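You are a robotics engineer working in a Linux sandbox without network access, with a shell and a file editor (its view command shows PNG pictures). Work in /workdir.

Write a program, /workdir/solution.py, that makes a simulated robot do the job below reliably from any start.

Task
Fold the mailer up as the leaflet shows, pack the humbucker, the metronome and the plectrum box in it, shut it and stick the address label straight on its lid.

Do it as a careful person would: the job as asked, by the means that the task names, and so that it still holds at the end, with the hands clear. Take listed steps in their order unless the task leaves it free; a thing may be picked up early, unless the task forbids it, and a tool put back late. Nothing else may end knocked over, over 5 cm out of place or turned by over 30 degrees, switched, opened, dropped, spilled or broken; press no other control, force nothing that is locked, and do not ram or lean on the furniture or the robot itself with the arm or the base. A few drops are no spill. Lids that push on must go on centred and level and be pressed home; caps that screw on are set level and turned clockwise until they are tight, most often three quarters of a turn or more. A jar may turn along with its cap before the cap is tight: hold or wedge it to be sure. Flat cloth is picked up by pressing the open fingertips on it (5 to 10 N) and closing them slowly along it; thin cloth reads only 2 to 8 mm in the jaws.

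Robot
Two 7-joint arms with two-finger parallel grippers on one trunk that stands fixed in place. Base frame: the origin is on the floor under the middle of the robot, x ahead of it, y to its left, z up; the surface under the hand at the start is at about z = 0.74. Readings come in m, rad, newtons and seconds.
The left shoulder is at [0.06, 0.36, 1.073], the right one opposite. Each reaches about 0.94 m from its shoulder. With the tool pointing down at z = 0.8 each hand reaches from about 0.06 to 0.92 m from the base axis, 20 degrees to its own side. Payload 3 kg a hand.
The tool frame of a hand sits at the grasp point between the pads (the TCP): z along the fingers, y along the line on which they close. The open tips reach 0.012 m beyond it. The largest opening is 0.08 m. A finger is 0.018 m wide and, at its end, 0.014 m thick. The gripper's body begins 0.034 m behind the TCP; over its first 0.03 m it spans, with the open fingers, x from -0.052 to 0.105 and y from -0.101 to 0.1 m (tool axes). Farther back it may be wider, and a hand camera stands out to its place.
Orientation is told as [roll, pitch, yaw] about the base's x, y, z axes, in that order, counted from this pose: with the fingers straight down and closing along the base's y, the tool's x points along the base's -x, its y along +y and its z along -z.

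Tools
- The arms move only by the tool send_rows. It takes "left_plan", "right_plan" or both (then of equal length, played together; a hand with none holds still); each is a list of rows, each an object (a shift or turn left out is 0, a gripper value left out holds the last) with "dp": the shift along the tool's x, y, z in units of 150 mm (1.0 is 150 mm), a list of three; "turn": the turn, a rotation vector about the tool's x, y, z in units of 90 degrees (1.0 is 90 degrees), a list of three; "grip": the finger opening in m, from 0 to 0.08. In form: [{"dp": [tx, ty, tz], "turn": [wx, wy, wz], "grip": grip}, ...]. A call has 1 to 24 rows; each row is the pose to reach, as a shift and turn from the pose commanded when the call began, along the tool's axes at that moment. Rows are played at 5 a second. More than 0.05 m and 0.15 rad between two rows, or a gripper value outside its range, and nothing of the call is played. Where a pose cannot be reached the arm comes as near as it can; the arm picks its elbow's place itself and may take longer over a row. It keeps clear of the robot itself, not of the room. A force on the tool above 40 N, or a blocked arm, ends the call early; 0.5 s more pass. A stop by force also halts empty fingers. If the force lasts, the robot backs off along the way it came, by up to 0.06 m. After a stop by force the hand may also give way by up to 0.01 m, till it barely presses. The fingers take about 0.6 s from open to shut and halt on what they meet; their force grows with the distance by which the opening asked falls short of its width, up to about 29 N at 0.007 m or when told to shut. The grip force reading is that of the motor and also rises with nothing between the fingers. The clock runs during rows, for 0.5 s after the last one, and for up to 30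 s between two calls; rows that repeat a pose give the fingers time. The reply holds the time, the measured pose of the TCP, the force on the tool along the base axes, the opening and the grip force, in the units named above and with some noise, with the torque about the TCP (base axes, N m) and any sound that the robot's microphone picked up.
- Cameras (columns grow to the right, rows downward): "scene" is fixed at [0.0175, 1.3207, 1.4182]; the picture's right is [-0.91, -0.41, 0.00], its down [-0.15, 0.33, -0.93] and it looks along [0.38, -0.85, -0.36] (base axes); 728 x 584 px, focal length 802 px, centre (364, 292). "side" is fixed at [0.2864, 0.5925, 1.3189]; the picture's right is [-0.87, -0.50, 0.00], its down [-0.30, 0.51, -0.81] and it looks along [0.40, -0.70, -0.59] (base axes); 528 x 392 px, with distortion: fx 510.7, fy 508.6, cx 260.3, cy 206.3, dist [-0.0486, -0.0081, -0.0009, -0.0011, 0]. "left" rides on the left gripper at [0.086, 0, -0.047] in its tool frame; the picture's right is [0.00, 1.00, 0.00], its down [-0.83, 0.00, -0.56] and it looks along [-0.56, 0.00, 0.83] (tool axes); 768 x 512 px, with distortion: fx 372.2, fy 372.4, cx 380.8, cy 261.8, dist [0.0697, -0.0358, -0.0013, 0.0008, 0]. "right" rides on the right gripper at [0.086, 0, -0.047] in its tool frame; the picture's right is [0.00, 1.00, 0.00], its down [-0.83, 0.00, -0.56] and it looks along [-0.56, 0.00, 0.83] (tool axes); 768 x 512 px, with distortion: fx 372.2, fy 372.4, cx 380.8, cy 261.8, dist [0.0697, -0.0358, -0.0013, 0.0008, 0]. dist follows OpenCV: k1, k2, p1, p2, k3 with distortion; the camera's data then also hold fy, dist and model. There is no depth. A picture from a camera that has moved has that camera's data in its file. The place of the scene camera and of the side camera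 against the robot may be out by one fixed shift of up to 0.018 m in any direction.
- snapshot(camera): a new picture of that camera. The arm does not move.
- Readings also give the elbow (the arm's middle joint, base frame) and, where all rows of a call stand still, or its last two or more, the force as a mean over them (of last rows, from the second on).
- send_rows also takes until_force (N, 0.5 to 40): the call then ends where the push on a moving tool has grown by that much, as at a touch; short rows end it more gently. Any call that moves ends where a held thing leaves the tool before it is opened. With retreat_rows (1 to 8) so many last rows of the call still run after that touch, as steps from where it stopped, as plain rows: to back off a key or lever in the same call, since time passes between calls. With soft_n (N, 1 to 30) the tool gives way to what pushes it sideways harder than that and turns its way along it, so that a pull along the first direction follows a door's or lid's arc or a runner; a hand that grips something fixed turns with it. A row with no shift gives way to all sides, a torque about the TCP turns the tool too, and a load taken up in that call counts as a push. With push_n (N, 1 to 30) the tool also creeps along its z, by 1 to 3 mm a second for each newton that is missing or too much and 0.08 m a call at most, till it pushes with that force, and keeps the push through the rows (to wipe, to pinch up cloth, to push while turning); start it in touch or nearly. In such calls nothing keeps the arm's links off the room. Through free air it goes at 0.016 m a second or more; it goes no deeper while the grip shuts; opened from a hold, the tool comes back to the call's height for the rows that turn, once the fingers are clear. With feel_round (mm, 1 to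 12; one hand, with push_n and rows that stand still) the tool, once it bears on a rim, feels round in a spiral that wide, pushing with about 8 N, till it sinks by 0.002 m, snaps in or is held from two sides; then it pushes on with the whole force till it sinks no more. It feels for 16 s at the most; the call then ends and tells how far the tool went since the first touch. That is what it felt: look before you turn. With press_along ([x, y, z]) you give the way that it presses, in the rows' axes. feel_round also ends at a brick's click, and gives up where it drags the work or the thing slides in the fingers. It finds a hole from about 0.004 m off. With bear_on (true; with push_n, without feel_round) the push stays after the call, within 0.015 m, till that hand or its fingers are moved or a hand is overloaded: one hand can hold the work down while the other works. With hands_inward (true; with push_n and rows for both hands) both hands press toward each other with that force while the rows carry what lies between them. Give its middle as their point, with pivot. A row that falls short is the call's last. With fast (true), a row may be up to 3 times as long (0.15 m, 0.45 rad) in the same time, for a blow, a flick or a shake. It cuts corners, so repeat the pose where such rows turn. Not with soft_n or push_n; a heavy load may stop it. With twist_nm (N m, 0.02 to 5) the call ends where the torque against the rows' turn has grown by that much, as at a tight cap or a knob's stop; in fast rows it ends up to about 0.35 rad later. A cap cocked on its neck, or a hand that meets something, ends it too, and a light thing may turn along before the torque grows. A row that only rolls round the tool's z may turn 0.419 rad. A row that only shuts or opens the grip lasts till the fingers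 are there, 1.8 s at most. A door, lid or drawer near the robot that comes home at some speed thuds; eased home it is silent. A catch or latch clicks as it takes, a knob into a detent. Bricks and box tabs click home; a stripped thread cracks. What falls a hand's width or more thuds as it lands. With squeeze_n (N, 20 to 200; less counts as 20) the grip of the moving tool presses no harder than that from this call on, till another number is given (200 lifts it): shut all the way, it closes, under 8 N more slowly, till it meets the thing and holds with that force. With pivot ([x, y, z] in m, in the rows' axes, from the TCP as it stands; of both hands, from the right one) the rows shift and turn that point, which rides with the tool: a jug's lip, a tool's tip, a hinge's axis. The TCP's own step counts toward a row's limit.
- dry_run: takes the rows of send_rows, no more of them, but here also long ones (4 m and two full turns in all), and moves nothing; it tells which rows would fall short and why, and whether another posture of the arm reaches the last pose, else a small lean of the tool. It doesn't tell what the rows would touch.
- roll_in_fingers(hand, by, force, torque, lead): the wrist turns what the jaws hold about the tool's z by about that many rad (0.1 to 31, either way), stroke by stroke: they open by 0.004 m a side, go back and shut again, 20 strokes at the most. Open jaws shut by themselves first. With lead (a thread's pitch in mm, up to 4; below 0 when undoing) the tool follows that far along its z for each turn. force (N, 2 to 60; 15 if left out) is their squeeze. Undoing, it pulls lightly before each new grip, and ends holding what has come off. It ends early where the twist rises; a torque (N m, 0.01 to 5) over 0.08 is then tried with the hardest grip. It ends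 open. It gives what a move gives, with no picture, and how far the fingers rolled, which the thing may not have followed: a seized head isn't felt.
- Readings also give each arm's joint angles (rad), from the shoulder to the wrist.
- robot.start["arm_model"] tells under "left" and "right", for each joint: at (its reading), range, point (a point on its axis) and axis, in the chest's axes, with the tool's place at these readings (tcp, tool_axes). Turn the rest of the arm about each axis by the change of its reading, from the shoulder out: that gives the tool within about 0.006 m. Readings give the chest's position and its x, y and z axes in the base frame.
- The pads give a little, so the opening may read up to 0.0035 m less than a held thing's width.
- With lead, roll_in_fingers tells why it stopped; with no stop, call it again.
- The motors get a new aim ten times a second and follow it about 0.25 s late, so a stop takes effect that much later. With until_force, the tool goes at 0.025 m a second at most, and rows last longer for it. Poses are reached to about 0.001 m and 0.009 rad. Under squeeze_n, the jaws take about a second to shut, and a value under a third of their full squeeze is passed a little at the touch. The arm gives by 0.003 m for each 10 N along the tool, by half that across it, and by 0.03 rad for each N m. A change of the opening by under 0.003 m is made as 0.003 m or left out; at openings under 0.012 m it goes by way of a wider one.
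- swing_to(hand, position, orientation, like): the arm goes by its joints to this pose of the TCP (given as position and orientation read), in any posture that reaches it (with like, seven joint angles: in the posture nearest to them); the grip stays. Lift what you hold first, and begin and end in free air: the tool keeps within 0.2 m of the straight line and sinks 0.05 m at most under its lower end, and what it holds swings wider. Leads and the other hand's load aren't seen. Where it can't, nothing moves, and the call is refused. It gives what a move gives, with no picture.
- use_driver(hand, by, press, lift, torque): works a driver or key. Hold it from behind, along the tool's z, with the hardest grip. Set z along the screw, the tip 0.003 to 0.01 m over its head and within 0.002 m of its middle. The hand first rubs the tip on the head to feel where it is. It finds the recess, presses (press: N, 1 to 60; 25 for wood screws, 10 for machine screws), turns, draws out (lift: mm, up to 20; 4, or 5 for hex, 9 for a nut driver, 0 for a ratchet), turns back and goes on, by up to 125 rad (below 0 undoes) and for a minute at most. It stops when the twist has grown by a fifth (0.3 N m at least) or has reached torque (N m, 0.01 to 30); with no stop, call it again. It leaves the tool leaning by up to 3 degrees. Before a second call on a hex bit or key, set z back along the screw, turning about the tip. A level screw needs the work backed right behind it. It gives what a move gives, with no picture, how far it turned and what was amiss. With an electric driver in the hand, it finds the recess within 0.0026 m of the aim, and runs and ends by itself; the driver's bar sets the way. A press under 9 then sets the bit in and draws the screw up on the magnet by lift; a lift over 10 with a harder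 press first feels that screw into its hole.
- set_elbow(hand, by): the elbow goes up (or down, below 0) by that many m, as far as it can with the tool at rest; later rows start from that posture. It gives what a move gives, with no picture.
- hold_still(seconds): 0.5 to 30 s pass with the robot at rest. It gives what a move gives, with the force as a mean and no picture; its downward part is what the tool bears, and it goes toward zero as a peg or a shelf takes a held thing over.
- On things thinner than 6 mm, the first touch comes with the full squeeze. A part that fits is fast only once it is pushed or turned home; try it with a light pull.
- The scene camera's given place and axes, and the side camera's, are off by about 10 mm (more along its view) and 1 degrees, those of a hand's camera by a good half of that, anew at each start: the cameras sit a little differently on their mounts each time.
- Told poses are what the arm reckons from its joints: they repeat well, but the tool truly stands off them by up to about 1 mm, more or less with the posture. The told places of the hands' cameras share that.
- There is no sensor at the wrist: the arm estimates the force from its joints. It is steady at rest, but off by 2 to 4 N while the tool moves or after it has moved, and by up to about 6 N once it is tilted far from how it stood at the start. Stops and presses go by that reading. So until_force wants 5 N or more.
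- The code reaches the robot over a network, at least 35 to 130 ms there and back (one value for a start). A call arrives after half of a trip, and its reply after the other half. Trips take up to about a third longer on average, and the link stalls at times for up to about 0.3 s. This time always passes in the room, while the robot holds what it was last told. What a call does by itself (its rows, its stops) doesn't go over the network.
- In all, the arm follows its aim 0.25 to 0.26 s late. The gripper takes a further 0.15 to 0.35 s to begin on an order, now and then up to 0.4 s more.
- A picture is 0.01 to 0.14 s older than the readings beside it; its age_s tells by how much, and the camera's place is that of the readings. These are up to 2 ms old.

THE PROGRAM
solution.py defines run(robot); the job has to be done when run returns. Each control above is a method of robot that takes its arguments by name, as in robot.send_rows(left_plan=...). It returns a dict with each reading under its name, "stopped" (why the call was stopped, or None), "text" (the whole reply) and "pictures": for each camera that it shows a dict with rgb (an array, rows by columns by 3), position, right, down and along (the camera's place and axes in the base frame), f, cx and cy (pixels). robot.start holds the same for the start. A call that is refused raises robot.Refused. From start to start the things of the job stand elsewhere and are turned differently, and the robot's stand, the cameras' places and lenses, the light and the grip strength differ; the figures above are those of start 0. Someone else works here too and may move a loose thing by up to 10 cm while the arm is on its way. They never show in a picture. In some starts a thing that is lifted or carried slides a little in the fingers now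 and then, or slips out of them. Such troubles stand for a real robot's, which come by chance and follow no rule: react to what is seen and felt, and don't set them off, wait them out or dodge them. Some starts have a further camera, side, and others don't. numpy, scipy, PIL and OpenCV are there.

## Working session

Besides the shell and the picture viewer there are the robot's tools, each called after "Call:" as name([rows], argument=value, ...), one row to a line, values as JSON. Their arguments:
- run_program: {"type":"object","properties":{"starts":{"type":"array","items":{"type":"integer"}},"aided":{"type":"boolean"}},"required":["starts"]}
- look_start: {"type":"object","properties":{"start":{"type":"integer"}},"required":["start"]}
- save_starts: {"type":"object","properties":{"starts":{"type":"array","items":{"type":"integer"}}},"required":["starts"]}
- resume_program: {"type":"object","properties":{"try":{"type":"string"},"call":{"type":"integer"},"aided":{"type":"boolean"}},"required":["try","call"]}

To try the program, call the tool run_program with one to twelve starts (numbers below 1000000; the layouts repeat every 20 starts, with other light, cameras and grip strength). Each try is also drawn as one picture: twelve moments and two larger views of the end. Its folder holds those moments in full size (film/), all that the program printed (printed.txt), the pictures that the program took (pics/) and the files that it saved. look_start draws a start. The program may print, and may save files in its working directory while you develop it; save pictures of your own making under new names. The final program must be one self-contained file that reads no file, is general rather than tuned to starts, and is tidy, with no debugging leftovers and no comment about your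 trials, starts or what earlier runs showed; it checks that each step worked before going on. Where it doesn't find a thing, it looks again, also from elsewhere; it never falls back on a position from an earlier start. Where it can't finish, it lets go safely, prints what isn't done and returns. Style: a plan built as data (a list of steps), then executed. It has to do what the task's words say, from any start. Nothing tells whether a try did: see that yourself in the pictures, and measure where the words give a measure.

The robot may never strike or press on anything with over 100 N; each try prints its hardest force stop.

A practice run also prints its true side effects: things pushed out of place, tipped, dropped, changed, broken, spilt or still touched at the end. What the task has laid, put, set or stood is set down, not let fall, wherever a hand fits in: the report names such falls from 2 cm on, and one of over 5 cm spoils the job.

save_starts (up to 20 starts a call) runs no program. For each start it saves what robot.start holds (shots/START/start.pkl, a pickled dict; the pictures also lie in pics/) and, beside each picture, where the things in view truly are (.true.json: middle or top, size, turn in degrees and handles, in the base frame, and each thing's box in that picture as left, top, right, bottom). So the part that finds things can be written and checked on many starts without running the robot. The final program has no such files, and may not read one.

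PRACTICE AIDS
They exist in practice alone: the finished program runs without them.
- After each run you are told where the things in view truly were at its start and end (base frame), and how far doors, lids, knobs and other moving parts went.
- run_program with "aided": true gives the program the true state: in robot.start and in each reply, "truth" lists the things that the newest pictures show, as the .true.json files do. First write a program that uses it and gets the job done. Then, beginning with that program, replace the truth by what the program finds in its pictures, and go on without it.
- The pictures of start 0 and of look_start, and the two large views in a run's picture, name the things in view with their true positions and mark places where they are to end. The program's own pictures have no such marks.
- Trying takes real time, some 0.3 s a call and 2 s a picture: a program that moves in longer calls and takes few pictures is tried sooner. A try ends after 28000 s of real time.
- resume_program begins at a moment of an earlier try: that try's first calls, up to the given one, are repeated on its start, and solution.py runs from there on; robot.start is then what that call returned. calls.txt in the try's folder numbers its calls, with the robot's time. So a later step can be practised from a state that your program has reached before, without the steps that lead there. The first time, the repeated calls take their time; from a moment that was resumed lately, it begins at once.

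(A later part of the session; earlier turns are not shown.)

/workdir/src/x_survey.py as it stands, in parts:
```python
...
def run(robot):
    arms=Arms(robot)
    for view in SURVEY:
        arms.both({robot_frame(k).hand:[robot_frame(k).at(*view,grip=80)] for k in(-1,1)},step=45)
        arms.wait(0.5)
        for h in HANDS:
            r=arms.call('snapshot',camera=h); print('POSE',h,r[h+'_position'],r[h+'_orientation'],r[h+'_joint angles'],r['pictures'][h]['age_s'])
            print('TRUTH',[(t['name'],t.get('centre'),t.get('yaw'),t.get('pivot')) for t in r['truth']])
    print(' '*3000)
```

```bash
cd /workdir; cat dev/base.py dev/steps.py
```

```text
import re, math, os, pickle, time
import numpy as np, cv2
from scipy.spatial.transform import Rotation as Rot, Slerp

DOWN = np.diag([-1.0, 1.0, -1.0])
d2r = math.radians
def rx(a): return Rot.from_rotvec([d2r(a),0,0]).as_matrix()
def ry(a): return Rot.from_rotvec([0,d2r(a),0]).as_matrix()
def rz(a): return Rot.from_rotvec([0,0,d2r(a)]).as_matrix()
def rpy2R(o): return Rot.from_euler('xyz', o).as_matrix() @ DOWN
def R2rpy(R): return Rot.from_matrix(R @ DOWN).as_euler('xyz')
def rotvec(R): return Rot.from_matrix(R).as_rotvec()
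def V(*a): return np.array(a,float)
np.set_printoptions(precision=4,suppress=True,linewidth=200)
HANDS=('left','right')

def split(R,h):
    """lean vector and heading of the tool, the heading within the wrist's range"""
    z=-R[:,2]; ax=V(-z[1],z[0],0); n=np.linalg.norm(ax); t=ax/n*math.atan2(n,z[2]) if n>1e-9 else ax
    Y=Rot.from_rotvec(-t).as_matrix()@R@DOWN; k=1 if h=='right' else -1
    return np.append(t,k*((k*math.atan2(Y[1,0],Y[0,0])+2.2)%(2*math.pi)-2.2))
def join(x): return Rot.from_rotvec(x[:3]).as_matrix()@rz(math.degrees(x[3]))@DOWN
class Bot:
    def __init__(s,robot):
        s.robot=robot; s.r=robot.start; s.cmd={}; s.T={}; s.clicks=0
        s.note(robot.start)
        for h in HANDS: s.sync(h)
    def note(s,r):
        if 'left_position' in r: s.r=r
        s.fresh=set()
        for t in r.get('truth',[]) or []:
            s.T[t['name']]=t; s.fresh.add(t['name'])
        return r
    def pose(s,h): return np.array(s.r[h+'_position']), rpy2R(s.r[h+'_orientation'])
    def force(s,h): return np.array(s.r[h+'_ft_force'])
    def sync(s,h): s.cmd[h]=s.pose(h)
    def swing(s,h,p,R,g=None,fam=None):
        k=1 if h=='right' else -1; az=math.atan2(k*p[1]+0.36,p[0]-0.06)
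        q7=float(az-k*split(R,h)[3]); fam=fam or ('B' if R[0,2]>0.25 else 'N')
        kw={'like':{'B':[az-0.6,0.4,0.6,2.6,-1.9,0.55,q7+1.9],'N':[az+0.3,0.4,-0.3,2.3,0.0,0.8,q7],'C':[az+.9,.5,-.7,2.4,1.7,.4,q7-1.7]}[fam]}
        s.note(s.robot.swing_to(hand=h,position=[float(x) for x in p],orientation=[float(x) for x in R2rpy(R)],**kw))
        s.wait(0.5); s.sync(h); s.to(h,p,R,g); s.where(h)
    def fine(s,h,p,R=None,**kw):
        s.to(h,p,R,**kw); p,R=s.cmd[h]; s.sync(h); return s.to(h,p,R)
    def move(s,step=0.03,astep=0.12,grip=None,**kw):
        """left=[(p,R[,grip])...], right=[...]"""
        paths={h:kw.pop(h) for h in HANDS if h in kw}
        n=max(len(p) for p in paths.values())
        rows={h:[] for h in paths}
        cur={h:s.cmd[h] for h in paths}
        for i in range(n):
            tg={h:paths[h][min(i,len(paths[h])-1)] for h in paths}
            k=1
            for h in paths:
                k=max(k,math.ceil(np.linalg.norm(tg[h][0]-cur[h][0])/step-1e-6),math.ceil(max(np.linalg.norm(split(tg[h][1],h)-split(cur[h][1],h)),np.linalg.norm(rotvec(cur[h][1].T@tg[h][1])))/astep-1e-6))
            for h in paths:
                w0=split(cur[h][1],h); w=split(tg[h][1],h)-w0
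                for j in range(1,k+1):
                    rows[h].append((cur[h][0]+(tg[h][0]-cur[h][0])*j/k,join(w0+w*j/k),tg[h][2] if len(tg[h])>2 else None))
                cur[h]=tg[h][:2]
        N=len(next(iter(rows.values())))
        a=-24
        while a+24<N:
            a+=24; plans={}
            for h in rows:
                p0,R0=s.cmd[h]; pl=[]
                for p,R,g in rows[h][a:a+24]:
                    d={'dp':[float(x) for x in R0.T@(p-p0)/0.15],'turn':[float(x) for x in rotvec(R0.T@R)/(math.pi/2)]}
                    if g is not None: d['grip']=float(g)
                    pl.append(d)
                plans[h+'_plan']=pl
            r=s.note(s.robot.send_rows(**plans,**kw))
            extra=[l for l in r['text'].split('\n') if l and not l.startswith(('left_','right_','chest','time','left joints allow','right joints allow','truth','stops so far')) and 'as much as was asked' not in l]
            if extra: print('   >>',extra)
            if 'click' in r['text']: s.clicks+=1
            if r['stopped'] and 'left the tool' in r['stopped']:
                for h in HANDS:
                    rows.setdefault(h,[s.cmd[h]+(None,)]*N); s.sync(h)
                a+=int(re.search(r'row (\d+)',r['text']).group(1))-1-24; continue
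            for h in rows: s.cmd[h]=rows[h][a:a+24][-1][:2]
            if 'out of reach' in r['text'] and getattr(s,'lenient',0): [s.where(h) for h in HANDS]
            elif 'out of reach' in r['text'] or (r['stopped'] and 'until_force' not in kw and 'twist_nm' not in kw):
                for h in HANDS: s.where(h)
                s.snap('scene'); s.show('abort'); pad(); raise SystemExit
            if r['stopped'] or 'push_n' in kw or 'soft_n' in kw:
                for h in rows: s.sync(h)
                if r['stopped']: return r
        return r
    def to(s,h,p=None,R=None,g=None,**kw):
        p=s.cmd[h][0] if p is None else np.array(p,float); R=s.cmd[h][1] if R is None else R
        return s.move(**{h:[(p,R) if g is None else (p,R,g)]},**kw)
    def by(s,h,d,**kw): return s.to(h,s.cmd[h][0]+np.array(d),**kw)
    def lift(s,h,dz=0.03):
        s.by(h,[0,0,dz]); s.wait(0.5); s.sync(h)
    def grip(s,h,g,**kw): return s.to(h,g=g,**kw)
    def snap(s,c):
        r=s.note(s.robot.snapshot(camera=c)); return r['pictures'][c]
    def wait(s,t): return s.note(s.robot.hold_still(seconds=t))
    def show(s,tag=''):
        a=' '.join(f"{''.join(w[0] for w in n.split()[1:]).upper()}={t['now']:.0f}" for n,t in sorted(s.T.items()) if 'now' in t and n in s.fresh and abs(t['now'])>=1.5)
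        m=s.T.get('mailer',{})
        print(f"[{s.r['time']:.1f}] {tag}: {a} | {m.get('centre')} {m.get('yaw')} t{m.get('tilt')} | FL {s.r['left_ft_force']} FR {s.r['right_ft_force']}")
    def where(s,h):
        print('   ',h,s.r[h+'_position'],np.round(np.degrees(s.r[h+'_orientation']),1),'cmd err',np.round((s.pose(h)[0]-s.cmd[h][0])*1000,1),'w',s.r[h+'_gripper_width'],'q',s.r[h+'_joint angles'])

def truth_frame(b):
    """mailer frame from the truth list"""
    m=b.T['mailer']; O=np.array(m['centre']); yaw=m['yaw']
    best=[]
    for n,(u,v) in {'mailer left inner wall':(-158,0),'mailer right inner wall':(158,0),'mailer left wall top':(-151.1,0),'mailer right wall top':(151.1,0),'mailer left outer wall':(-98.3,0),'mailer right outer wall':(98.3,0)}.items():
        if n in b.fresh and 'pivot' in b.T[n]:
            d=np.array(b.T[n]['pivot'])-O
            if np.hypot(*d[:2])>0.08:
                a=math.degrees(math.atan2(d[1],d[0]))+(180 if u<0 else 0)
                best.append((a-yaw+180)%360-180)
    if best: yaw+=float(np.clip(np.mean(best),-0.5,0.5))
    O[2]=0.74
    return O,rz(yaw)
def pad():
    if 'lsim' not in globals(): print('\n'*2+' '*3000)

class Frame:
    """mailer frame, mm"""
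    def __init__(s,O,M): s.O=np.array(O,float); s.M=M
    def W(s,u,v,z): return s.O+s.M@V(u,v,z)/1000
    def loc(s,p): return s.M.T@(np.array(p)-s.O)*1000
    def R(s,cam,lean=0,to=0):
        """camera side towards angle cam (deg from +u), hand's top leaning by lean towards angle to"""
        ax=rz(to+90)@V(1,0,0)
        return s.M@Rot.from_rotvec(ax*d2r(lean)).as_matrix()@rz(cam+180)@DOWN
    def at(s,pt,R,off=(0,0,12)):
        """tcp pose that puts the tool point off (mm) at pt"""
        return (s.W(*pt)-R@V(*off)/1000,R)
def press(b,h,F,pt,R,g,n=25):
    b.to(h,*F.at((pt[0],pt[1],90),R),g=g)
    b.fine(h,*F.at((pt[0],pt[1],pt[2]+6),R))
    b.to(h,*F.at((pt[0],pt[1],pt[2]-6),R),until_force=6,step=0.001)
    b.to(h,push_n=n,bear_on=True); b.wait(1)
def ang(b,*names):
    return ' '.join(f"{n}={b.T['mailer '+n]['now']:.0f}" for n in names if 'mailer '+n in b.fresh)
def rep(b,F,h,off,tag):
    p,Rm=b.pose(h); print('    pt',F.loc(p+Rm@V(*off)/1000).round(1),'w',b.r[h+'_gripper_width'],end=' '); b.show(tag)
def ysign(F,R,d):
    """sign of tool y that points along d (mailer frame)"""
    return float(np.sign((F.M.T@R)[:,1]@V(*d)))
def touch(b,h,F,pt,R,off,g=None):
    b.to(h,*F.at((pt[0],pt[1],70),R,off),g=g)
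    b.fine(h,*F.at((pt[0],pt[1],6),R,off))
    b.to(h,*F.at((pt[0],pt[1],-5),R,off),until_force=6,step=0.001)
    p,Rm=b.pose(h); z=F.loc(p+Rm@V(*off)/1000)[2]; print('   touch z',round(z,2),b.force(h))
    b.fine(h,*F.at((pt[0],pt[1],z+3),R,off))
    return z
def hold(b,h,F,pt,R,g,deep=7,off=(0,0,12)):
    """position-controlled press; pt z is the surface under the tool point"""
    b.to(h,*F.at((pt[0],pt[1],pt[2]+70),R,off),g=g)
    b.to(h,*F.at((pt[0],pt[1],pt[2]+4),R,off))
    b.to(h,*F.at((pt[0],pt[1],pt[2]-deep),R,off),step=0.002)
def sweep(theta,L,lean,d,half=1.4):
    """fingertip corner (outward, up) that holds a flap of length L at angle theta"""
    a,l=d2r(theta),d2r(lean); p=V(math.cos(a),math.sin(a)); n=V(math.sin(a),-math.cos(a))
    q=L*p+half*n+d*V(-math.sin(l),-math.cos(l)) if theta<90-lean else (L-d)*p+half*n
    return q[0],q[1]+1.4
def angles(b,tag,cams=('scene',)):
    for c in cams: b.snap(c)
    b.show(tag)
def dry(b,**paths):
    plans={}
    for h,pl in paths.items():
        p0,R0=b.cmd[h]
        plans[h+'_plan']=[{'dp':[float(x) for x in R0.T@(p-p0)/0.15],'turn':[float(x) for x in rotvec(R0.T@R)/(math.pi/2)]} for p,R in pl]
    try: r=b.robot.dry_run(**plans)
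    except b.robot.Refused as e: return 'REFUSED '+str(e)
    return r['text']
def run(robot):
    try: run_(robot)
    except SystemExit: pass
    pad()
def cs(a): return V(math.cos(d2r(a)),math.sin(d2r(a)))
def blend(table,x):
    t=np.array(table,float); return [np.interp(x,t[:,0],c) for c in t[:,1:].T]
class Side:
    """box frame as seen from one of its ends: u counts towards that end"""
    def __init__(s,F,sign): s.F=F; s.s=sign; s.hand='right' if sign>0 else 'left'; s.other='left' if sign>0 else 'right'
    def R(s,cam,lean=0,to=0): return s.F.R(cam,lean,to) if s.s>0 else s.F.R(180-cam,lean,180-to)
    def at(s,pt,cam,lean=0,to=0,y=0,x=0,g=None,back=0):
        p=s.F.at((s.s*pt[0],pt[1],pt[2]),s.R(cam,lean,to),(x,s.s*y,12+back))
        return p if g is None else p+(g/1000,)
def swivel(pose,c,w):
    Q=Rot.from_rotvec(w).as_matrix(); return (c+Q@(pose[0]-c),Q@pose[1])+tuple(pose[2:])
def pinch_pose(S,wall=90,g=None,back=0,h=31,down=0):
    p=S.at((-63,-51.5,1.4+h-down),180,22,180,g=g,back=back)
    return swivel(p,S.F.W(0,-51.5,1.4),S.F.M[:,0]*d2r(90-wall))
def front_ear(b,S,top=148,dwell=3):
    def at(a,off=0,z=27):
        d=cs(a); n=V(d[1],-d[0]); c=V(95,-51.5)+31*d+n*(1.4+off+7*abs(n[0])+9*abs(n[1]))
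        return S.at((*c,z),-90,y=47,g=80)
    b.move(**{S.hand:[at(0,8,90),at(0,8)]+[at(a) for a in np.linspace(0,top,10)]})
    b.wait(dwell); b.show('front ear top')
    b.move(**{S.hand:[at(a) for a in np.linspace(top,75,4)[1:]]+[at(75,6,90)]}); b.show('front ear')
BACK_EAR=[(0,0,36,0,80,40,26,14),(30,-15,36,6,80,38,26,12),(55,-45,30,19,60,37,28,10),(75,-75,24,22,25,36,29,8),(100,-90,24,20,10,36,29,8),(150,-90,24,21,10,36,29,10)]
def back_ear(b,S,wall=80,top=145,dwell=6,draw=None):
    up=V(0,*cs(wall)); inn=V(0,*cs(wall+90))
    def at(a,d=(0,0,0),back=0):
        cam,lu,lv,g,r,h,off=blend(BACK_EAR,a); c,s=cs(a)
        return S.at(V(95,51.5,1.4)+(V(c,0,0)+inn*s)*r+up*h+(V(s,0,0)-inn*c)*off+d,cam,math.hypot(lu,lv),math.degrees(math.atan2(-lv,lu)),y=g/2+7,g=g,back=back)
    b.swing(S.hand,*at(0,(35,0,90))); b.move(**{S.hand:[at(0,(35,10,0)),at(0,(0,10,0))]}); draw and draw('be0')
    for a0,a1 in((0,45),(45,100),(100,top)):
        b.move(**{S.hand:[at(a) for a in np.linspace(a0,a1,4)[1:]]}); draw and draw(f'be{a1}'); b.show(f'back ear {a1}'); b.where(S.hand)
    b.wait(dwell); b.show('back ear top')
    b.move(**{S.hand:[at(100),at(85),at(85,(15,0,0)),at(85,(15,0,0),70)]}); b.show('back ear')
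    b.swing(S.hand,*S.at((200,-20,130),-90,10,0,g=0))
ROLL=[(209,16,26,0),(198,27,32,0),(182,41,39,0),(165,56,45,0),(147,69,48,10),(130,77,50,45),(116,76,50,60),(100,74,50,55),(84,74,47,48),(71,74,45,42),(62,60,25,42),(63,45,10,38),(70,30,0,30),(80,22,0,20)]
def roll_pose(S,u,z,lean,g,du=0,dz=0):
    """u, z: the pad's edge of the inner fingertip"""
    return S.at((u+du,np.interp(lean,(5,25),(-20,-28)),z+dz),-90,lean,0,y=g/2,g=g)
def roll(b,S,draw=None,far=212,tip=6,wall=85):
    F=S.F; held=pinch_pose(S); pivot=F.W(-S.s*far,0,0); path=[roll_pose(S,*r) for r in ROLL]
    tipped=swivel(pinch_pose(S,wall),pivot,-S.s*F.M[:,1]*d2r(tip))
    b.move(**{S.other:[tipped],S.hand:[roll_pose(S,*ROLL[0],25,80)]}); b.show('tipped')
    b.move(**{S.hand:[roll_pose(S,*ROLL[0],25)]}); draw and draw('under')
    b.move(**{S.other:[tipped,held,pinch_pose(S,down=5)],S.hand:[path[0],path[1],path[1]]},step=0.008); b.show('lifted'); draw and draw('lifted')
    for k in range(2,len(path)):
        b.move(**{S.hand:[path[k]]},step=0.012); b.show(f'fold {k}'); draw and draw(f'f{k}')
def astride(S,z,g,lean=0,du=0):
    """fingers either side of the double wall, the outer one on its face; z is the height of the palm"""
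    pose=S.at((99.7-max(g,9.7)/2+du,-20,z-46),-90,g=g)
    return swivel(pose,S.F.W(S.s*95,0,35),-S.s*S.F.M[:,1]*d2r(lean))
def seat(b,S,say=None):
    b.move(**{S.hand:[roll_pose(S,u,z,0,105-u) for u,z in((72,22),(68,15),(76,16),(80,18),(84,20),(88,22),(91,23))]},step=0.003); b.show('pushed out')
    b.move(**{S.hand:[astride(S,69,11),astride(S,55,11),astride(S,52,11)]},step=0.003); b.show('palm')
    return b.clicks
def square_up(b,S,wall=82,say=None):
    T=Side(S.F,-S.s); H=S.other
    def go(*a,**k):
        r=b.move(**{S.hand:[astride(S,*a,**k)]*2},step=0.003); b.show(f'astride {a}'); say and say()
        return 'click' in r['text']
    go(63,16); go(56,16); unpinch(b,S)
    b.move(**{H:[lid_at(T,(150,150,190)),lid_pose(T,62,110),lid_pose(T,62,40),lid_pose(T,76,40)]}); b.show('behind'); say and say()
    b.move(**{H:[lid_pose(T,100,40)]},step=0.01); b.show('pushed'); say and say()
    go(56,0); go(52,0,lean=2)
    b.move(**{H:[lid_pose(T,76,40),lid_pose(T,76,110),station(T)]}); b.show('lid free'); say and say()
    pinch(b,S,wall,down=2,end=92); say and say()
    return go(51,12) or go(51,0) or go(50,12)
def unpinch(b,S):
    b.move(**{S.other:[pinch_pose(S)]}); b.grip(S.other,0.03)
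    b.move(**{S.other:[pinch_pose(S,80,g=30),pinch_pose(S,80,g=30,back=90)]}); b.swing(S.other,*station(Side(S.F,-S.s)))
def leave(b,S,F2):
    b.move(**{S.hand:[astride(S,60,12),astride(S,60,30,du=8),astride(S,150,30,du=8)]}); b.swing(S.hand,*station(Side(F2,S.s))); b.show('left it')
def slide(b,S,F2):
    b.move(**{S.other:[pinch_pose(S,down=-1),pinch_pose(Side(F2,S.s),down=-1),pinch_pose(Side(F2,S.s))]},step=0.015); b.show('slid')

def bear(b,hand,at,force=28,high=70,drag=(0,0,0)):
    """at(z) is the pose that is z above touch"""
    low=at(-5); low=(low[0]+V(*drag)/1000,)+low[1:]
    b.move(**{hand:[at(high),at(4)]}); b.move(**{hand:[at(0),low]},step=0.003)
    b.move(**{hand:[low]*3},push_n=force,bear_on=True,press_along=[float(x) for x in low[1].T@V(0,0,-1)]); b.cmd[hand]=low[:2]
def unbear(b,hand,at,high=70):
    b.move(**{hand:[at(20)]}); b.wait(0.5); b.sync(hand); b.move(**{hand:[at(high)]})
def base_hold(S): return lambda z: S.at((-52,-4,2.8+z),-90,22,90,x=-9,g=78)
def flap_hold(S): return lambda z: S.at((-183,0,2.8+z),180,10,180,x=9,g=68)
def wall_pose(S,a,lean=28,d=14,extra=0):
    o,z=sweep(a,53,lean,d); p=S.at((30,-51.5-o-extra,z),90,lean,-90,x=9,y=-47,g=80); return p
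def wall_hover(S): return S.at((35,-118,40),90,28,-90,x=9,y=-47,g=80)
def wall_side(S): return S.at((85,-100,90),90,28,-90,x=9,y=-47,g=80)
def wall_turn(S):
    p,R,g=S.at((160,-90,130),90,28,-90,x=9,y=-47,g=80); p[0]=max(p[0],0.38); return p,R,g
def station(S,cam=0):
    p,R=S.at((190,0,150),cam); p[0]=max(p[0],0.40); return p,R,0.08
def lid_at(S,pt): return S.at(pt,-80,55,10,y=-40,g=80)
def lid_pose(S,a,u=64,r=170): return lid_at(S,(u,*(V(51.5,1.4)+r*cs(a)+13*cs(a-90))))
def lever_pose(S,z): return S.at((-50,-96,2.8+z),-90,x=-9,g=30)
def raise_back(b,S,top=64,edge=75,draw=None):
    b.move(**{S.other:[lever_pose(S,60),lever_pose(S,4)],S.hand:[lid_at(S,(140,140,170)),lid_at(S,(108,218,130))]})
    b.move(**{S.other:[lever_pose(S,-(96-edge)*math.tan(d2r(15))-1.5)]},step=0.002); angles(b,'lever'); print(b.T.get('mailer tuck flap',{}).get('centre'))
    b.move(**{S.hand:[lid_at(S,(108,218,34)),lid_at(S,(62,218,34)),lid_pose(S,17)]}); draw and draw('under')
    b.move(**{S.other:[lever_pose(S,0),lever_pose(S,3),lever_pose(S,50)]}); b.show('propped')
    bear(b,S.other,base_hold(S),drag=(-2,0,0),high=55); b.show('held'); b.where(S.other)
    b.move(**{S.hand:[lid_pose(S,a) for a in np.linspace(19,top+8,7)[1:]]}); angles(b,'bw top'); draw and draw('bw')
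    b.move(**{S.hand:[lid_pose(S,a) for a in(50,35,22)]+[lid_pose(S,22,104),lid_at(S,(150,180,170)),station(S)]}); b.show('bw')
def crease_front(b,S,dwell=10,draw=None):
    b.swing(S.hand,*wall_turn(S)); b.move(**{S.hand:[wall_side(S),wall_hover(S),wall_pose(S,-4,extra=14)]})
    b.move(**{S.hand:[wall_pose(S,a) for a in np.linspace(-4,143,16)]}); b.wait(dwell); b.show('fw top'); b.where(S.hand); b.where(S.other); draw and draw('fw2')
    b.move(**{S.hand:[wall_pose(S,a) for a in np.linspace(143,68,5)[1:]]+[wall_pose(S,68,extra=25),wall_hover(S),wall_side(S),wall_turn(S)]}); b.show('fw')
    b.swing(S.hand,*station(S))
def crease_back(b,S,dwell=25,draw=None):
    b.move(**{S.hand:[lid_at(S,(130,180,170)),lid_pose(S,20,104),lid_pose(S,20),lid_pose(S,29)]})
    unbear(b,S.other,base_hold(S)); b.show('let go')
    bear(b,S.other,flap_hold(S)); b.show('held')
    b.move(**{S.hand:[lid_pose(S,a) for a in np.linspace(29,152,15)[1:]]}); b.wait(dwell); angles(b,'bw top'); draw and draw('bw2')
    b.move(**{S.hand:[lid_pose(S,a) for a in np.linspace(152,78,9)[1:]]+[lid_pose(S,78,104),station(S)]}); angles(b,'bw')
    unbear(b,S.other,flap_hold(S),90); angles(b,'free')

def cage_poses(x,y,yaw,z,gap=1.5):
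    G=Frame(V(x,y,0.74),rz(yaw)); R=G.R(-90)
    return dict(left=G.at((-156.2-gap,61.8+gap,z),R)+(0,),right=G.at((156.2+gap,-61.8-gap,z),R)+(0,))
def cage(b,P,Q):
    def go(*poses,**kw): b.move(left=[p['left'] for p in poses],right=[p['right'] for p in poses],**kw)
    go(cage_poses(*P,60,6)); go(cage_poses(*P,5,6)); go(cage_poses(*P,0.7,6),cage_poses(*P,0.7),step=0.003)
    go(*[cage_poses(*(np.array(P)*(1-t)+np.array(Q)*t),0.7) for t in np.linspace(0,1,6)[1:]],step=0.008)
    go(cage_poses(*Q,0.7,5),cage_poses(*Q,70,5)); angles(b,'caged')
def pinch(b,S,wall=80,down=5,end=90):
    b.swing(S.other,*pinch_pose(S,wall,g=30,back=90),fam='C')
    b.move(**{S.other:[pinch_pose(S,wall,g=30,back=40),pinch_pose(S,wall,g=30,back=2)]})
    b.grip(S.other,0); b.show('pinched'); b.where(S.other)
    b.move(**{S.other:[pinch_pose(S,end),pinch_pose(S,end,down=down)]}); b.show('upright'); b.where(S.other)
def grasp_R(h,yaw):
    """tool down, closing across a thing whose long side points along yaw"""
    k=1 if h=='right' else -1; return rz(k*((k*yaw+60)%180-60))@DOWN
def shift_item(b,h,name,x,y,yaw):
    t=b.T[name]; p=V(*t['centre'][:2],0.757); R=grasp_R(h,t['yaw']); q=V(x,y,0.757); Q=grasp_R(h,yaw); up=V(0,0,0.03)
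    b.move(**{h:[(V(*b.cmd[h][0][:2],0.97),b.cmd[h][1]),(V(*p[:2],0.97),R,0.07),(p+2*up,R),(p,R)]},step=0.045); b.grip(h,0); b.where(h)
    b.move(**{h:[(p+up,R),(q+up,Q),(q+V(0,0,.001),Q)]}); b.grip(h,0.06); b.move(**{h:[(V(x,y,0.97),Q)]},step=0.045)

def pack_item(b,F,name,u):
    h='left'; t=b.T[name]; R=grasp_R(h,t['yaw']); off=9 if name=='humbucker' else 8
    p=V(*t['centre'][:2],0.761)+R[:,0]*off/1000; up=V(0,0,0.07); at=lambda v,z:F.at((u,v,z),F.R(-90))
    b.move(left=[(V(*b.cmd[h][0][:2],0.97),b.cmd[h][1]),(V(*p[:2],0.97),R,0.06),(p+up/2,R),(p,R)],step=0.045); b.grip(h,0); b.where(h)
    b.move(left=[(p+up,R),F.at((-260,F.loc(p)[1],79),F.R(-90)),F.at((-260,-30,79),F.R(-90)),at(-30,79),at(-5,72),at(-5,25)],step=0.04); b.move(left=[at(-5,12.2)],step=0.004); b.show('set '+name)
    b.grip(h,b.r['left_gripper_width']+0.006); b.move(left=[at(-5,30),at(-30,79),F.at((-260,-30,150),F.R(-90))])
def spread(b,F):
    at=lambda v,z,g:F.at((0,v,z),F.R(-90))+(g/1000,)
    b.move(left=[at(-30,90,0),at(-3,40,0),at(-3,13,0)]); b.move(left=[at(-3,13,g) for g in(12,22,30,35,39,39,33)]); b.move(left=[at(-3,40,33),at(-30,79,33),F.at((-260,-30,150),F.R(-90))]); b.show('spread')
def tuck_hold(S,v=50,g=None,back=0,down=0):
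    return S.at((4,v,172-down),180,28,180,g=g,back=back)
def hold_tuck(b,S):
    H=S.other
    b.swing(H,*tuck_hold(S,43,50,70),fam='C'); b.move(**{H:[tuck_hold(S,45,50)]}); b.move(**{H:[tuck_hold(S,51.5,0)]*5}); b.show('tuck pinched'); b.where(H)
    low=tuck_hold(S,51.5,down=4); b.move(**{H:[low]},step=0.002); b.move(**{H:[low]*8},push_n=24,bear_on=True,press_along=[float(x) for x in low[1].T@V(0,0,-1)]); b.show('pressed')
def free_tuck(b,S):
    H=S.other; b.move(**{H:[tuck_hold(S,51.5,30,down=-12)]*3}); b.sync(H); b.move(**{H:[tuck_hold(S,49,40,70)]}); b.swing(H,*station(Side(S.F,-S.s)))
WING=(-68,62,-24)
def wing_pose(S,a,gap=0,d=33,h=57):
    R=S.R(*WING); e=cs(-a); n=V(-e[1],e[0],0); c=V(87+d*e[0],51.5+d*e[1],54.3+h)
    m=(S.F.M.T@R).T@(n*V(S.s,1,1)); reach=9*abs(m[0])+14*abs(m[1])+max(18*m[2],0)
    return S.at(c+n*(1.4+gap+reach),*WING,g=0)
def fold_wing(b,S,top=152,dwell=6,draw=None):
    b.swing(S.hand,*S.at((170,60,170),*WING,g=0),fam='C')
    b.move(**{S.hand:[wing_pose(S,0,12,45,90),wing_pose(S,0,12)]}); draw and draw('w0')
    for a0,a1 in((0,30),(30,60),(60,100),(100,top)):
        b.move(**{S.hand:[wing_pose(S,a) for a in np.linspace(a0,a1,5)[1:]]}); b.show(f'wing {a1}'); draw and draw(f'w{a1}')
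    b.wait(dwell); b.show('wing top'); b.where(S.hand)
    b.move(**{S.hand:[wing_pose(S,a) for a in np.linspace(top,80,5)[1:]]+[wing_pose(S,80,20),wing_pose(S,80,40,h=110)]}); b.show('wing'); b.swing(S.hand,*station(S))
def lid_point(lam,r,out=0):
    """point r along the lid from its hinge and out above its mid plane, the lid closed by lam"""
    e=cs(90+lam); return V(51.5,54.3)+r*e+out*V(e[1],-e[0])
def wall_hold(S): return lambda z: S.at((-95.5-max(z-4,0)*.7,0,55.6+z),0,76,180,x=-9,g=68)
def fork(S,vz,lean,g,finger=0,u=0,back=0):
    """closing across the lid's edge; finger +1 aims the pad of the finger behind, -1 of the one in front"""
    return S.at((u,*vz),0,lean,-90,y=-finger*g/2,g=g,back=back)
def on_tuck(T,s,out=0,lam=4): return lid_point(lam,99.7)+s*cs(90+T+lam)+out*cs(T+lam)
def fold_tuck(b,S,draw=None):
    H=S.hand; on=on_tuck
    b.move(**{H:[fork(S,(0,260),0,50,u=190),fork(S,(42,240),0,50),fork(S,(45,158),0,50)]},step=0.045); b.move(**{H:[fork(S,(51,158),0,0)]*5}); b.show('tuck pinched'); b.where(H)
    b.move(**{H:[fork(S,on(T,2,0,min(T/2,9))-(0,2.5),T+min(T/2,9),0) for T in np.linspace(0,51,8)]}); b.wait(2); b.show('tuck turned'); draw and draw('t65'); b.where(H)
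    b.move(**{H:[fork(S,on(T,2,0,l)-(0,1),T+l,0) for T,l in((38,6),(26,2.5))]}); b.move(**{H:[fork(S,on(28,4,0,2),30,30)]*3+[fork(S,on(28,62,0,2),30,30)]}); b.show('tuck free'); b.where(H)
def ridge(S,lam,T,s,r,gap=0):
    """one fingertip s along the tuck flap, the other r along the lid"""
    A=on_tuck(T,s,1.4,lam); B=lid_point(lam,r,1.4+gap); d=B-A
    return fork(S,A,math.degrees(math.atan2(d[1],d[0])),np.hypot(*d),-1)
def hold_box(b,S):
    H=S.other; b.move(**{H:[S.at((-260,0,230),0)]},step=0.045); b.swing(H,*S.at((-230,0,200),0,76,180,g=68),fam='C'); bear(b,H,wall_hold(S),22,50); b.show('held'); b.where(H)
def shut(b,S,draw=None,top=100,over=118):
    H=S.hand
    def tips(T,up=0): return fork(S,on_tuck(T,46,0,1)+(0,1.4+up+14*max(0,math.tan(d2r(T-90)))),0,0)
    b.move(**{H:[tips(27,15)]*2}); draw and draw('t above'); b.move(**{H:[tips(27,-4)]},step=0.004); b.show('on edge')
    for a0,a1 in((27,50),(50,top)):
        b.move(**{H:[tips(T,-np.interp(T,(27,90),(5,1))) for T in np.linspace(a0,a1,7)[1:]]}); b.show(f'tuck {a1}'); draw and draw(f't{a1}')
    b.move(**{H:[tips(80),tips(60),tips(50,10),fork(S,(66,200),0,80,1),fork(S,(66,146),0,80,1)]}); b.show('tuck half')
    insert(b,S,draw,over)
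def insert(b,S,draw=None,over=118):
    H=S.hand
    b.move(**{H:[fork(S,lid_point(a,88,1.4),-a/2,80,1) for a in np.linspace(0,52,7)]}); b.show('lid 50'); draw and draw('l50'); b.where(H)
    b.move(**{H:[fork(S,lid_point(52,88,1.4),-26,42,1)]*3})
    for lam,T,s,r,gap in((52,56,29,86,0),(52,80,29,76,3),(53,100,29,68,4),(55,over,29,64,4),(60,over,29,64,4),(66,over-1,29,64,4),(70,over-3,28,66,3),(73,over-8,25,68,0),(77,100,20,70,0),(80,85,15,72,0)):
        b.move(**{H:[ridge(S,lam,T,s,r,gap)]},step=0.006); b.show(f'lid {lam} {T}'); draw and draw(f'l{lam}')
    b.where(H)
    for lam,r in((82,73),(88,76),(91,80)):
        b.move(**{H:[fork(S,lid_point(lam,r,1.4),np.interp(lam,(80,88),(8,0)),60,1)]},step=0.005); b.show(f'lid {lam}')
    draw and draw('shut'); b.wait(5); b.show('held shut'); b.move(**{H:[fork(S,(-28,70),0,60,1),fork(S,(-28,130),0,60,1)]},step=0.01); b.wait(3); b.show('let go')
```

```bash
cd /workdir; sed -i "s/r=arms.call('snapshot',camera=h); print('POSE',h,r\[h+'_position'\],r\[h+'_orientation'\],r\[h+'_joint angles'\],r\['pictures'\]\[h\]\['age_s'\])/r=arms.call('snapshot',camera=h); q=arms.reading; print('POSE',h,q[h+'_position'],q[h+'_orientation'],q[h+'_joint angles'],r['pictures'][h]['age_s'])/" src/x_survey.py; cat src/x_survey.py; cat src/a_geometry.py src/b_arms.py src/x_survey.py > solution.py; for f in e19 e26 e28 e32 e33 e36 e37; do echo "## $f"; cat dev/$f.py; done; ls shots shots/1 shots/1/pics
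```

```text
SURVEY = [((200, 430, 330), -90, 18, 90), ((170, 450, 190), -50, 0, 0), ((170, 520, 260), 0, 0, 0), ((190, 560, 290), 70, 0, 0)]
def run(robot):
    arms=Arms(robot)
    for view in SURVEY:
        arms.both({robot_frame(k).hand:[robot_frame(k).at(*view,grip=80)] for k in(-1,1)},step=45)
        arms.wait(0.5)
        for h in HANDS:
            r=arms.call('snapshot',camera=h); q=arms.reading; print('POSE',h,q[h+'_position'],q[h+'_orientation'],q[h+'_joint angles'],r['pictures'][h]['age_s'])
            print('TRUTH',[(t['name'],t.get('centre'),t.get('yaw'),t.get('pivot')) for t in r['truth']])
    print(' '*3000)
## e19
def run_(robot):
    b=Bot(robot); t0=time.time(); b.lenient=1
    b.T['humbucker']={'centre':[0.586,0.333],'yaw':125}; b.T['metronome']={'centre':[0.635,0.218],'yaw':26}
    shift_item(b,'left','metronome',0.75,0.17,0); shift_item(b,'left','humbucker',0.75,0.25,0)
    F=Frame(V(0.534,0.019,0.74),rz(-89)); S=Side(F,-1)
    b.swing('left',*station(S)); angles(b,'parked')
    pinch(b,S); angles(b,'pinch',('scene','left'))
    front_ear(b,S); angles(b,'fe',('left',))
    back_ear(b,S,wall=80); angles(b,'be',('left','scene'))
    roll(b,S,draw=lambda t: angles(b,t,('scene',)))
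    angles(b,'end',('right','left','scene'))
    print('real',time.time()-t0)
## e26
def run_(robot):
    b=Bot(robot); F=Frame(V(.535,0.02,.74),rz(-90)); S=Side(F,-1); b.lenient=1
    b.cmd['right']=pinch_pose(S,92,down=2)[:2] if 0 else b.cmd['right']
    F2=Frame(V(.535,0.13,.74),rz(-90))
    leave(b,S,F2); slide(b,S,F2); S=Side(F2,-1); unpinch(b,S); angles(b,'free'); S=Side(F2,1)
    pinch(b,S,82,down=6); angles(b,'pinch'); front_ear(b,S); angles(b,'fe'); back_ear(b,S,wall=87); angles(b,'be')
    roll(b,S,far=100,tip=9); angles(b,'rolled'); print(seat(b,S)); angles(b,'seated')
## e28
def run_(robot):
    b=Bot(robot); F=Frame(V(.536,0.131,.74),rz(-90)); S=Side(F,1); b.lenient=1; F2=Frame(V(.535,0.08,.74),rz(-90))
    b.move(right=[astride(S,55,11),astride(S,52,11)],step=0.003); angles(b,'palm')
    b.move(right=[astride(S,51,11)]*3,step=0.003); b.wait(2); angles(b,'palm')
    leave(b,S,F2); angles(b,'left'); slide(b,S,F2); S=Side(F2,1); unpinch(b,S); angles(b,'free'); F=F2
    b.to('right',[.45,-.25,1.0])
    def items():
        b.snap('scene'); print([(n,F.loc(b.T[n]['centre']).round(1),b.T[n]['yaw'],b.T[n].get('tilt')) for n in('metronome','plectrum box','humbucker') if n in b.fresh])
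    b.to('left',[.62,.3,1.0]); b.snap('left'); items()
    pack_item(b,F,'metronome',-41); pack_item(b,F,'plectrum box',41); spread(b,F); pack_item(b,F,'humbucker',0)
    b.to('left',[.47,.08,1.0]); b.snap('left'); items(); b.show('packed')
## e32
def run_(robot):
    b=Bot(robot); F=Frame(V(.536,0.078,.74),rz(-90)); b.lenient=1
    b.snap('scene')
    spread(b,F); pack_item(b,F,'humbucker',0)
    b.to('left',[.45,.3,1.0])
    for k in(-1,1):
        S=Side(F,k); b.swing(S.hand,*station(S)); hold_tuck(b,S)
        fold_wing(b,S); free_tuck(b,S); angles(b,'wing done')
    print([(n,F.loc(b.T[n]['centre']).round(1),b.T[n]['yaw']) for n in('metronome','plectrum box','humbucker')])
    F=Frame(V(*b.T['mailer']['centre'][:2],.74),rz(b.T['mailer']['yaw'])); S=Side(F,1)
    hold_box(b,S); angles(b,'held'); fold_tuck(b,S); shut(b,S); unbear(b,'left',wall_hold(S),60); angles(b,'end')
## e33
def run_(robot):
    b=Bot(robot); F=Frame(V(.535,0.081,.74),rz(-90)); b.lenient=1; S=Side(F,1); b.cmd['left']=wall_hold(S)(-5)[:2]
    insert(b,S); unbear(b,'left',wall_hold(S),60); angles(b,'end')
## e36
def label_pose(L,v,z,lean,g=None,u=0,back=0,y=0):
    p=L.at((u,v,z),L.R(0,lean,-90),(0,y,12+back))
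    return p if g is None else p+(g/1000,)
def run_(robot):
    b=Bot(robot); b.lenient=1
    b.to('left',[.5,.33,1.0]); b.to('right',[.45,-.2,1.0]); 
    L=Frame(V(.647,-.33,.74),rz(-109)); F=Frame(V(.537,.083,.74),rz(-90)); G=[L]
    def say(tag,cams=('right',)):
        for c in cams: b.snap(c)
        t=b.T['address label']; print(tag,G[0].loc(t['centre']).round(1),t['yaw'],t['tilt'],t['foot_top_z'],b.r['right_gripper_width'],(G[0].M.T@b.force('right')).round(1),(G[0].M.T@V(*b.r['right_ft_torque'])).round(2),L.loc(b.T['label feeder']['centre']).round(1))
    def arc(a,r=8,v0=-10,g=None,back=0,u=-31,dz=0): return label_pose(L,v0-r*math.cos(d2r(a)),75.5+dz+r*math.sin(d2r(a)),90-a,g,u,back=back)
    b.swing('right',*label_pose(L,-60,220,0,30))
    b.move(right=[arc(35,g=30,back=80)]); b.where('right')
    b.move(right=[arc(35)]); say('at'); b.where('right')
    b.grip('right',0); say('pinched')
    for a in (4,8,14,22):
        b.move(right=[swivel(arc(35),L.W(-13,0,76),L.M[:,1]*d2r(a))],step=0.002,astep=0.04); say(f'roll {a}')
    b.move(right=[swivel(arc(35,dz=10),L.W(-13,0,86),L.M[:,1]*d2r(22))],step=0.002,astep=0.04); say('up')
    b.move(right=[arc(35,dz=30)],step=0.003,astep=0.04); say('up')
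    b.move(right=[arc(35,dz=70)]); say('up'); G[0]=F
    S=Side(F,1)
    b.move(left=[F.at((-150,40,120),F.R(180,35,180))+(0.08,)]); b.where('left')
    def lay(h,g=None,back=0,dv=0): return label_pose(F,-15+dv,55.6+h,55,g,-14,back,y=0 if not g else ysign(F,F.R(0,55,-90),(0,0,-1))*g/2)
    b.move(right=[lay(90),lay(45)]); b.where('right'); say('over',('left',))
    for h in(30,24,18,14,12.5):
        b.move(right=[lay(h)],step=0.003); say(f'h {h}',('left',))
    b.move(right=[lay(13,8)]*3); say('open',('left','right'))
    for dv in(-5,-10,-16,-25,-50):
        b.move(right=[lay(13,8,dv=dv)],step=0.003); say(f'back {dv}',('left',))
    b.move(right=[lay(80,8,dv=-60)]); say('end',('left','right','side'))
## e37
def label_pose(L,v,z,lean,g=None,u=0,back=0,y=0):
    p=L.at((u,v,z),L.R(0,lean,-90),(0,y,12+back))
    return p if g is None else p+(g/1000,)
def run_(robot):
    b=Bot(robot); b.lenient=1
    F=Frame(V(.537,.083,.74),rz(-90)); G=[F]
    def say(tag,cams=('right',)):
        for c in cams: b.snap(c)
        t=b.T['address label']; print(tag,G[0].loc(t['centre']).round(1),t['yaw'],t['tilt'],t['foot_top_z'],b.r['right_gripper_width'],(G[0].M.T@b.force('right')).round(1),(G[0].M.T@b.force('left')).round(1),b.T['mailer']['centre'])
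    def lay(h,g=None,back=0,dv=0): return label_pose(F,-15+dv,55.6+h,55,g,-14,back,y=0 if not g else ysign(F,F.R(0,55,-90),(0,0,-1))*g/2)
    def press(u,v,z): return F.at((u,v,55.6+5+z),F.R(135,35,135))+(0,)
    b.move(left=[F.at((-200,80,160),F.R(160,30,160))+(0,)]); b.swing('left',*press(-90,90,80),fam='C')
    b.move(left=[press(-14,24,30),press(-14,24,8)]); say('above'); b.where('left')
    b.move(left=[press(-14,24,-3)],step=0.002); say('pressed',('right','side')); b.where('left')
    b.move(right=[lay(13,8)]*3); say('open')
    for dv in(-4,-8,-14,-25,-50):
        b.move(right=[lay(13,8,dv=dv)],step=0.003); say(f'back {dv}')
    b.move(right=[lay(80,8,dv=-60)]); say('end',('right','side'))
    b.move(left=[press(-14,24,30),press(-120,80,90)]); say('free',('right','side'))
shots:
0
1
10
11
12
13
14
15
16
17
18
19
2
3
4
5
6
7
8
9

shots/1:
pics
start.pkl

shots/1/pics:
000_left.json
000_left.png
000_left.true.json
000_right.json
000_right.png
000_right.true.json
000_scene.json
000_scene.png
000_scene.true.json
000_side.json
000_side.png
000_side.true.json
```

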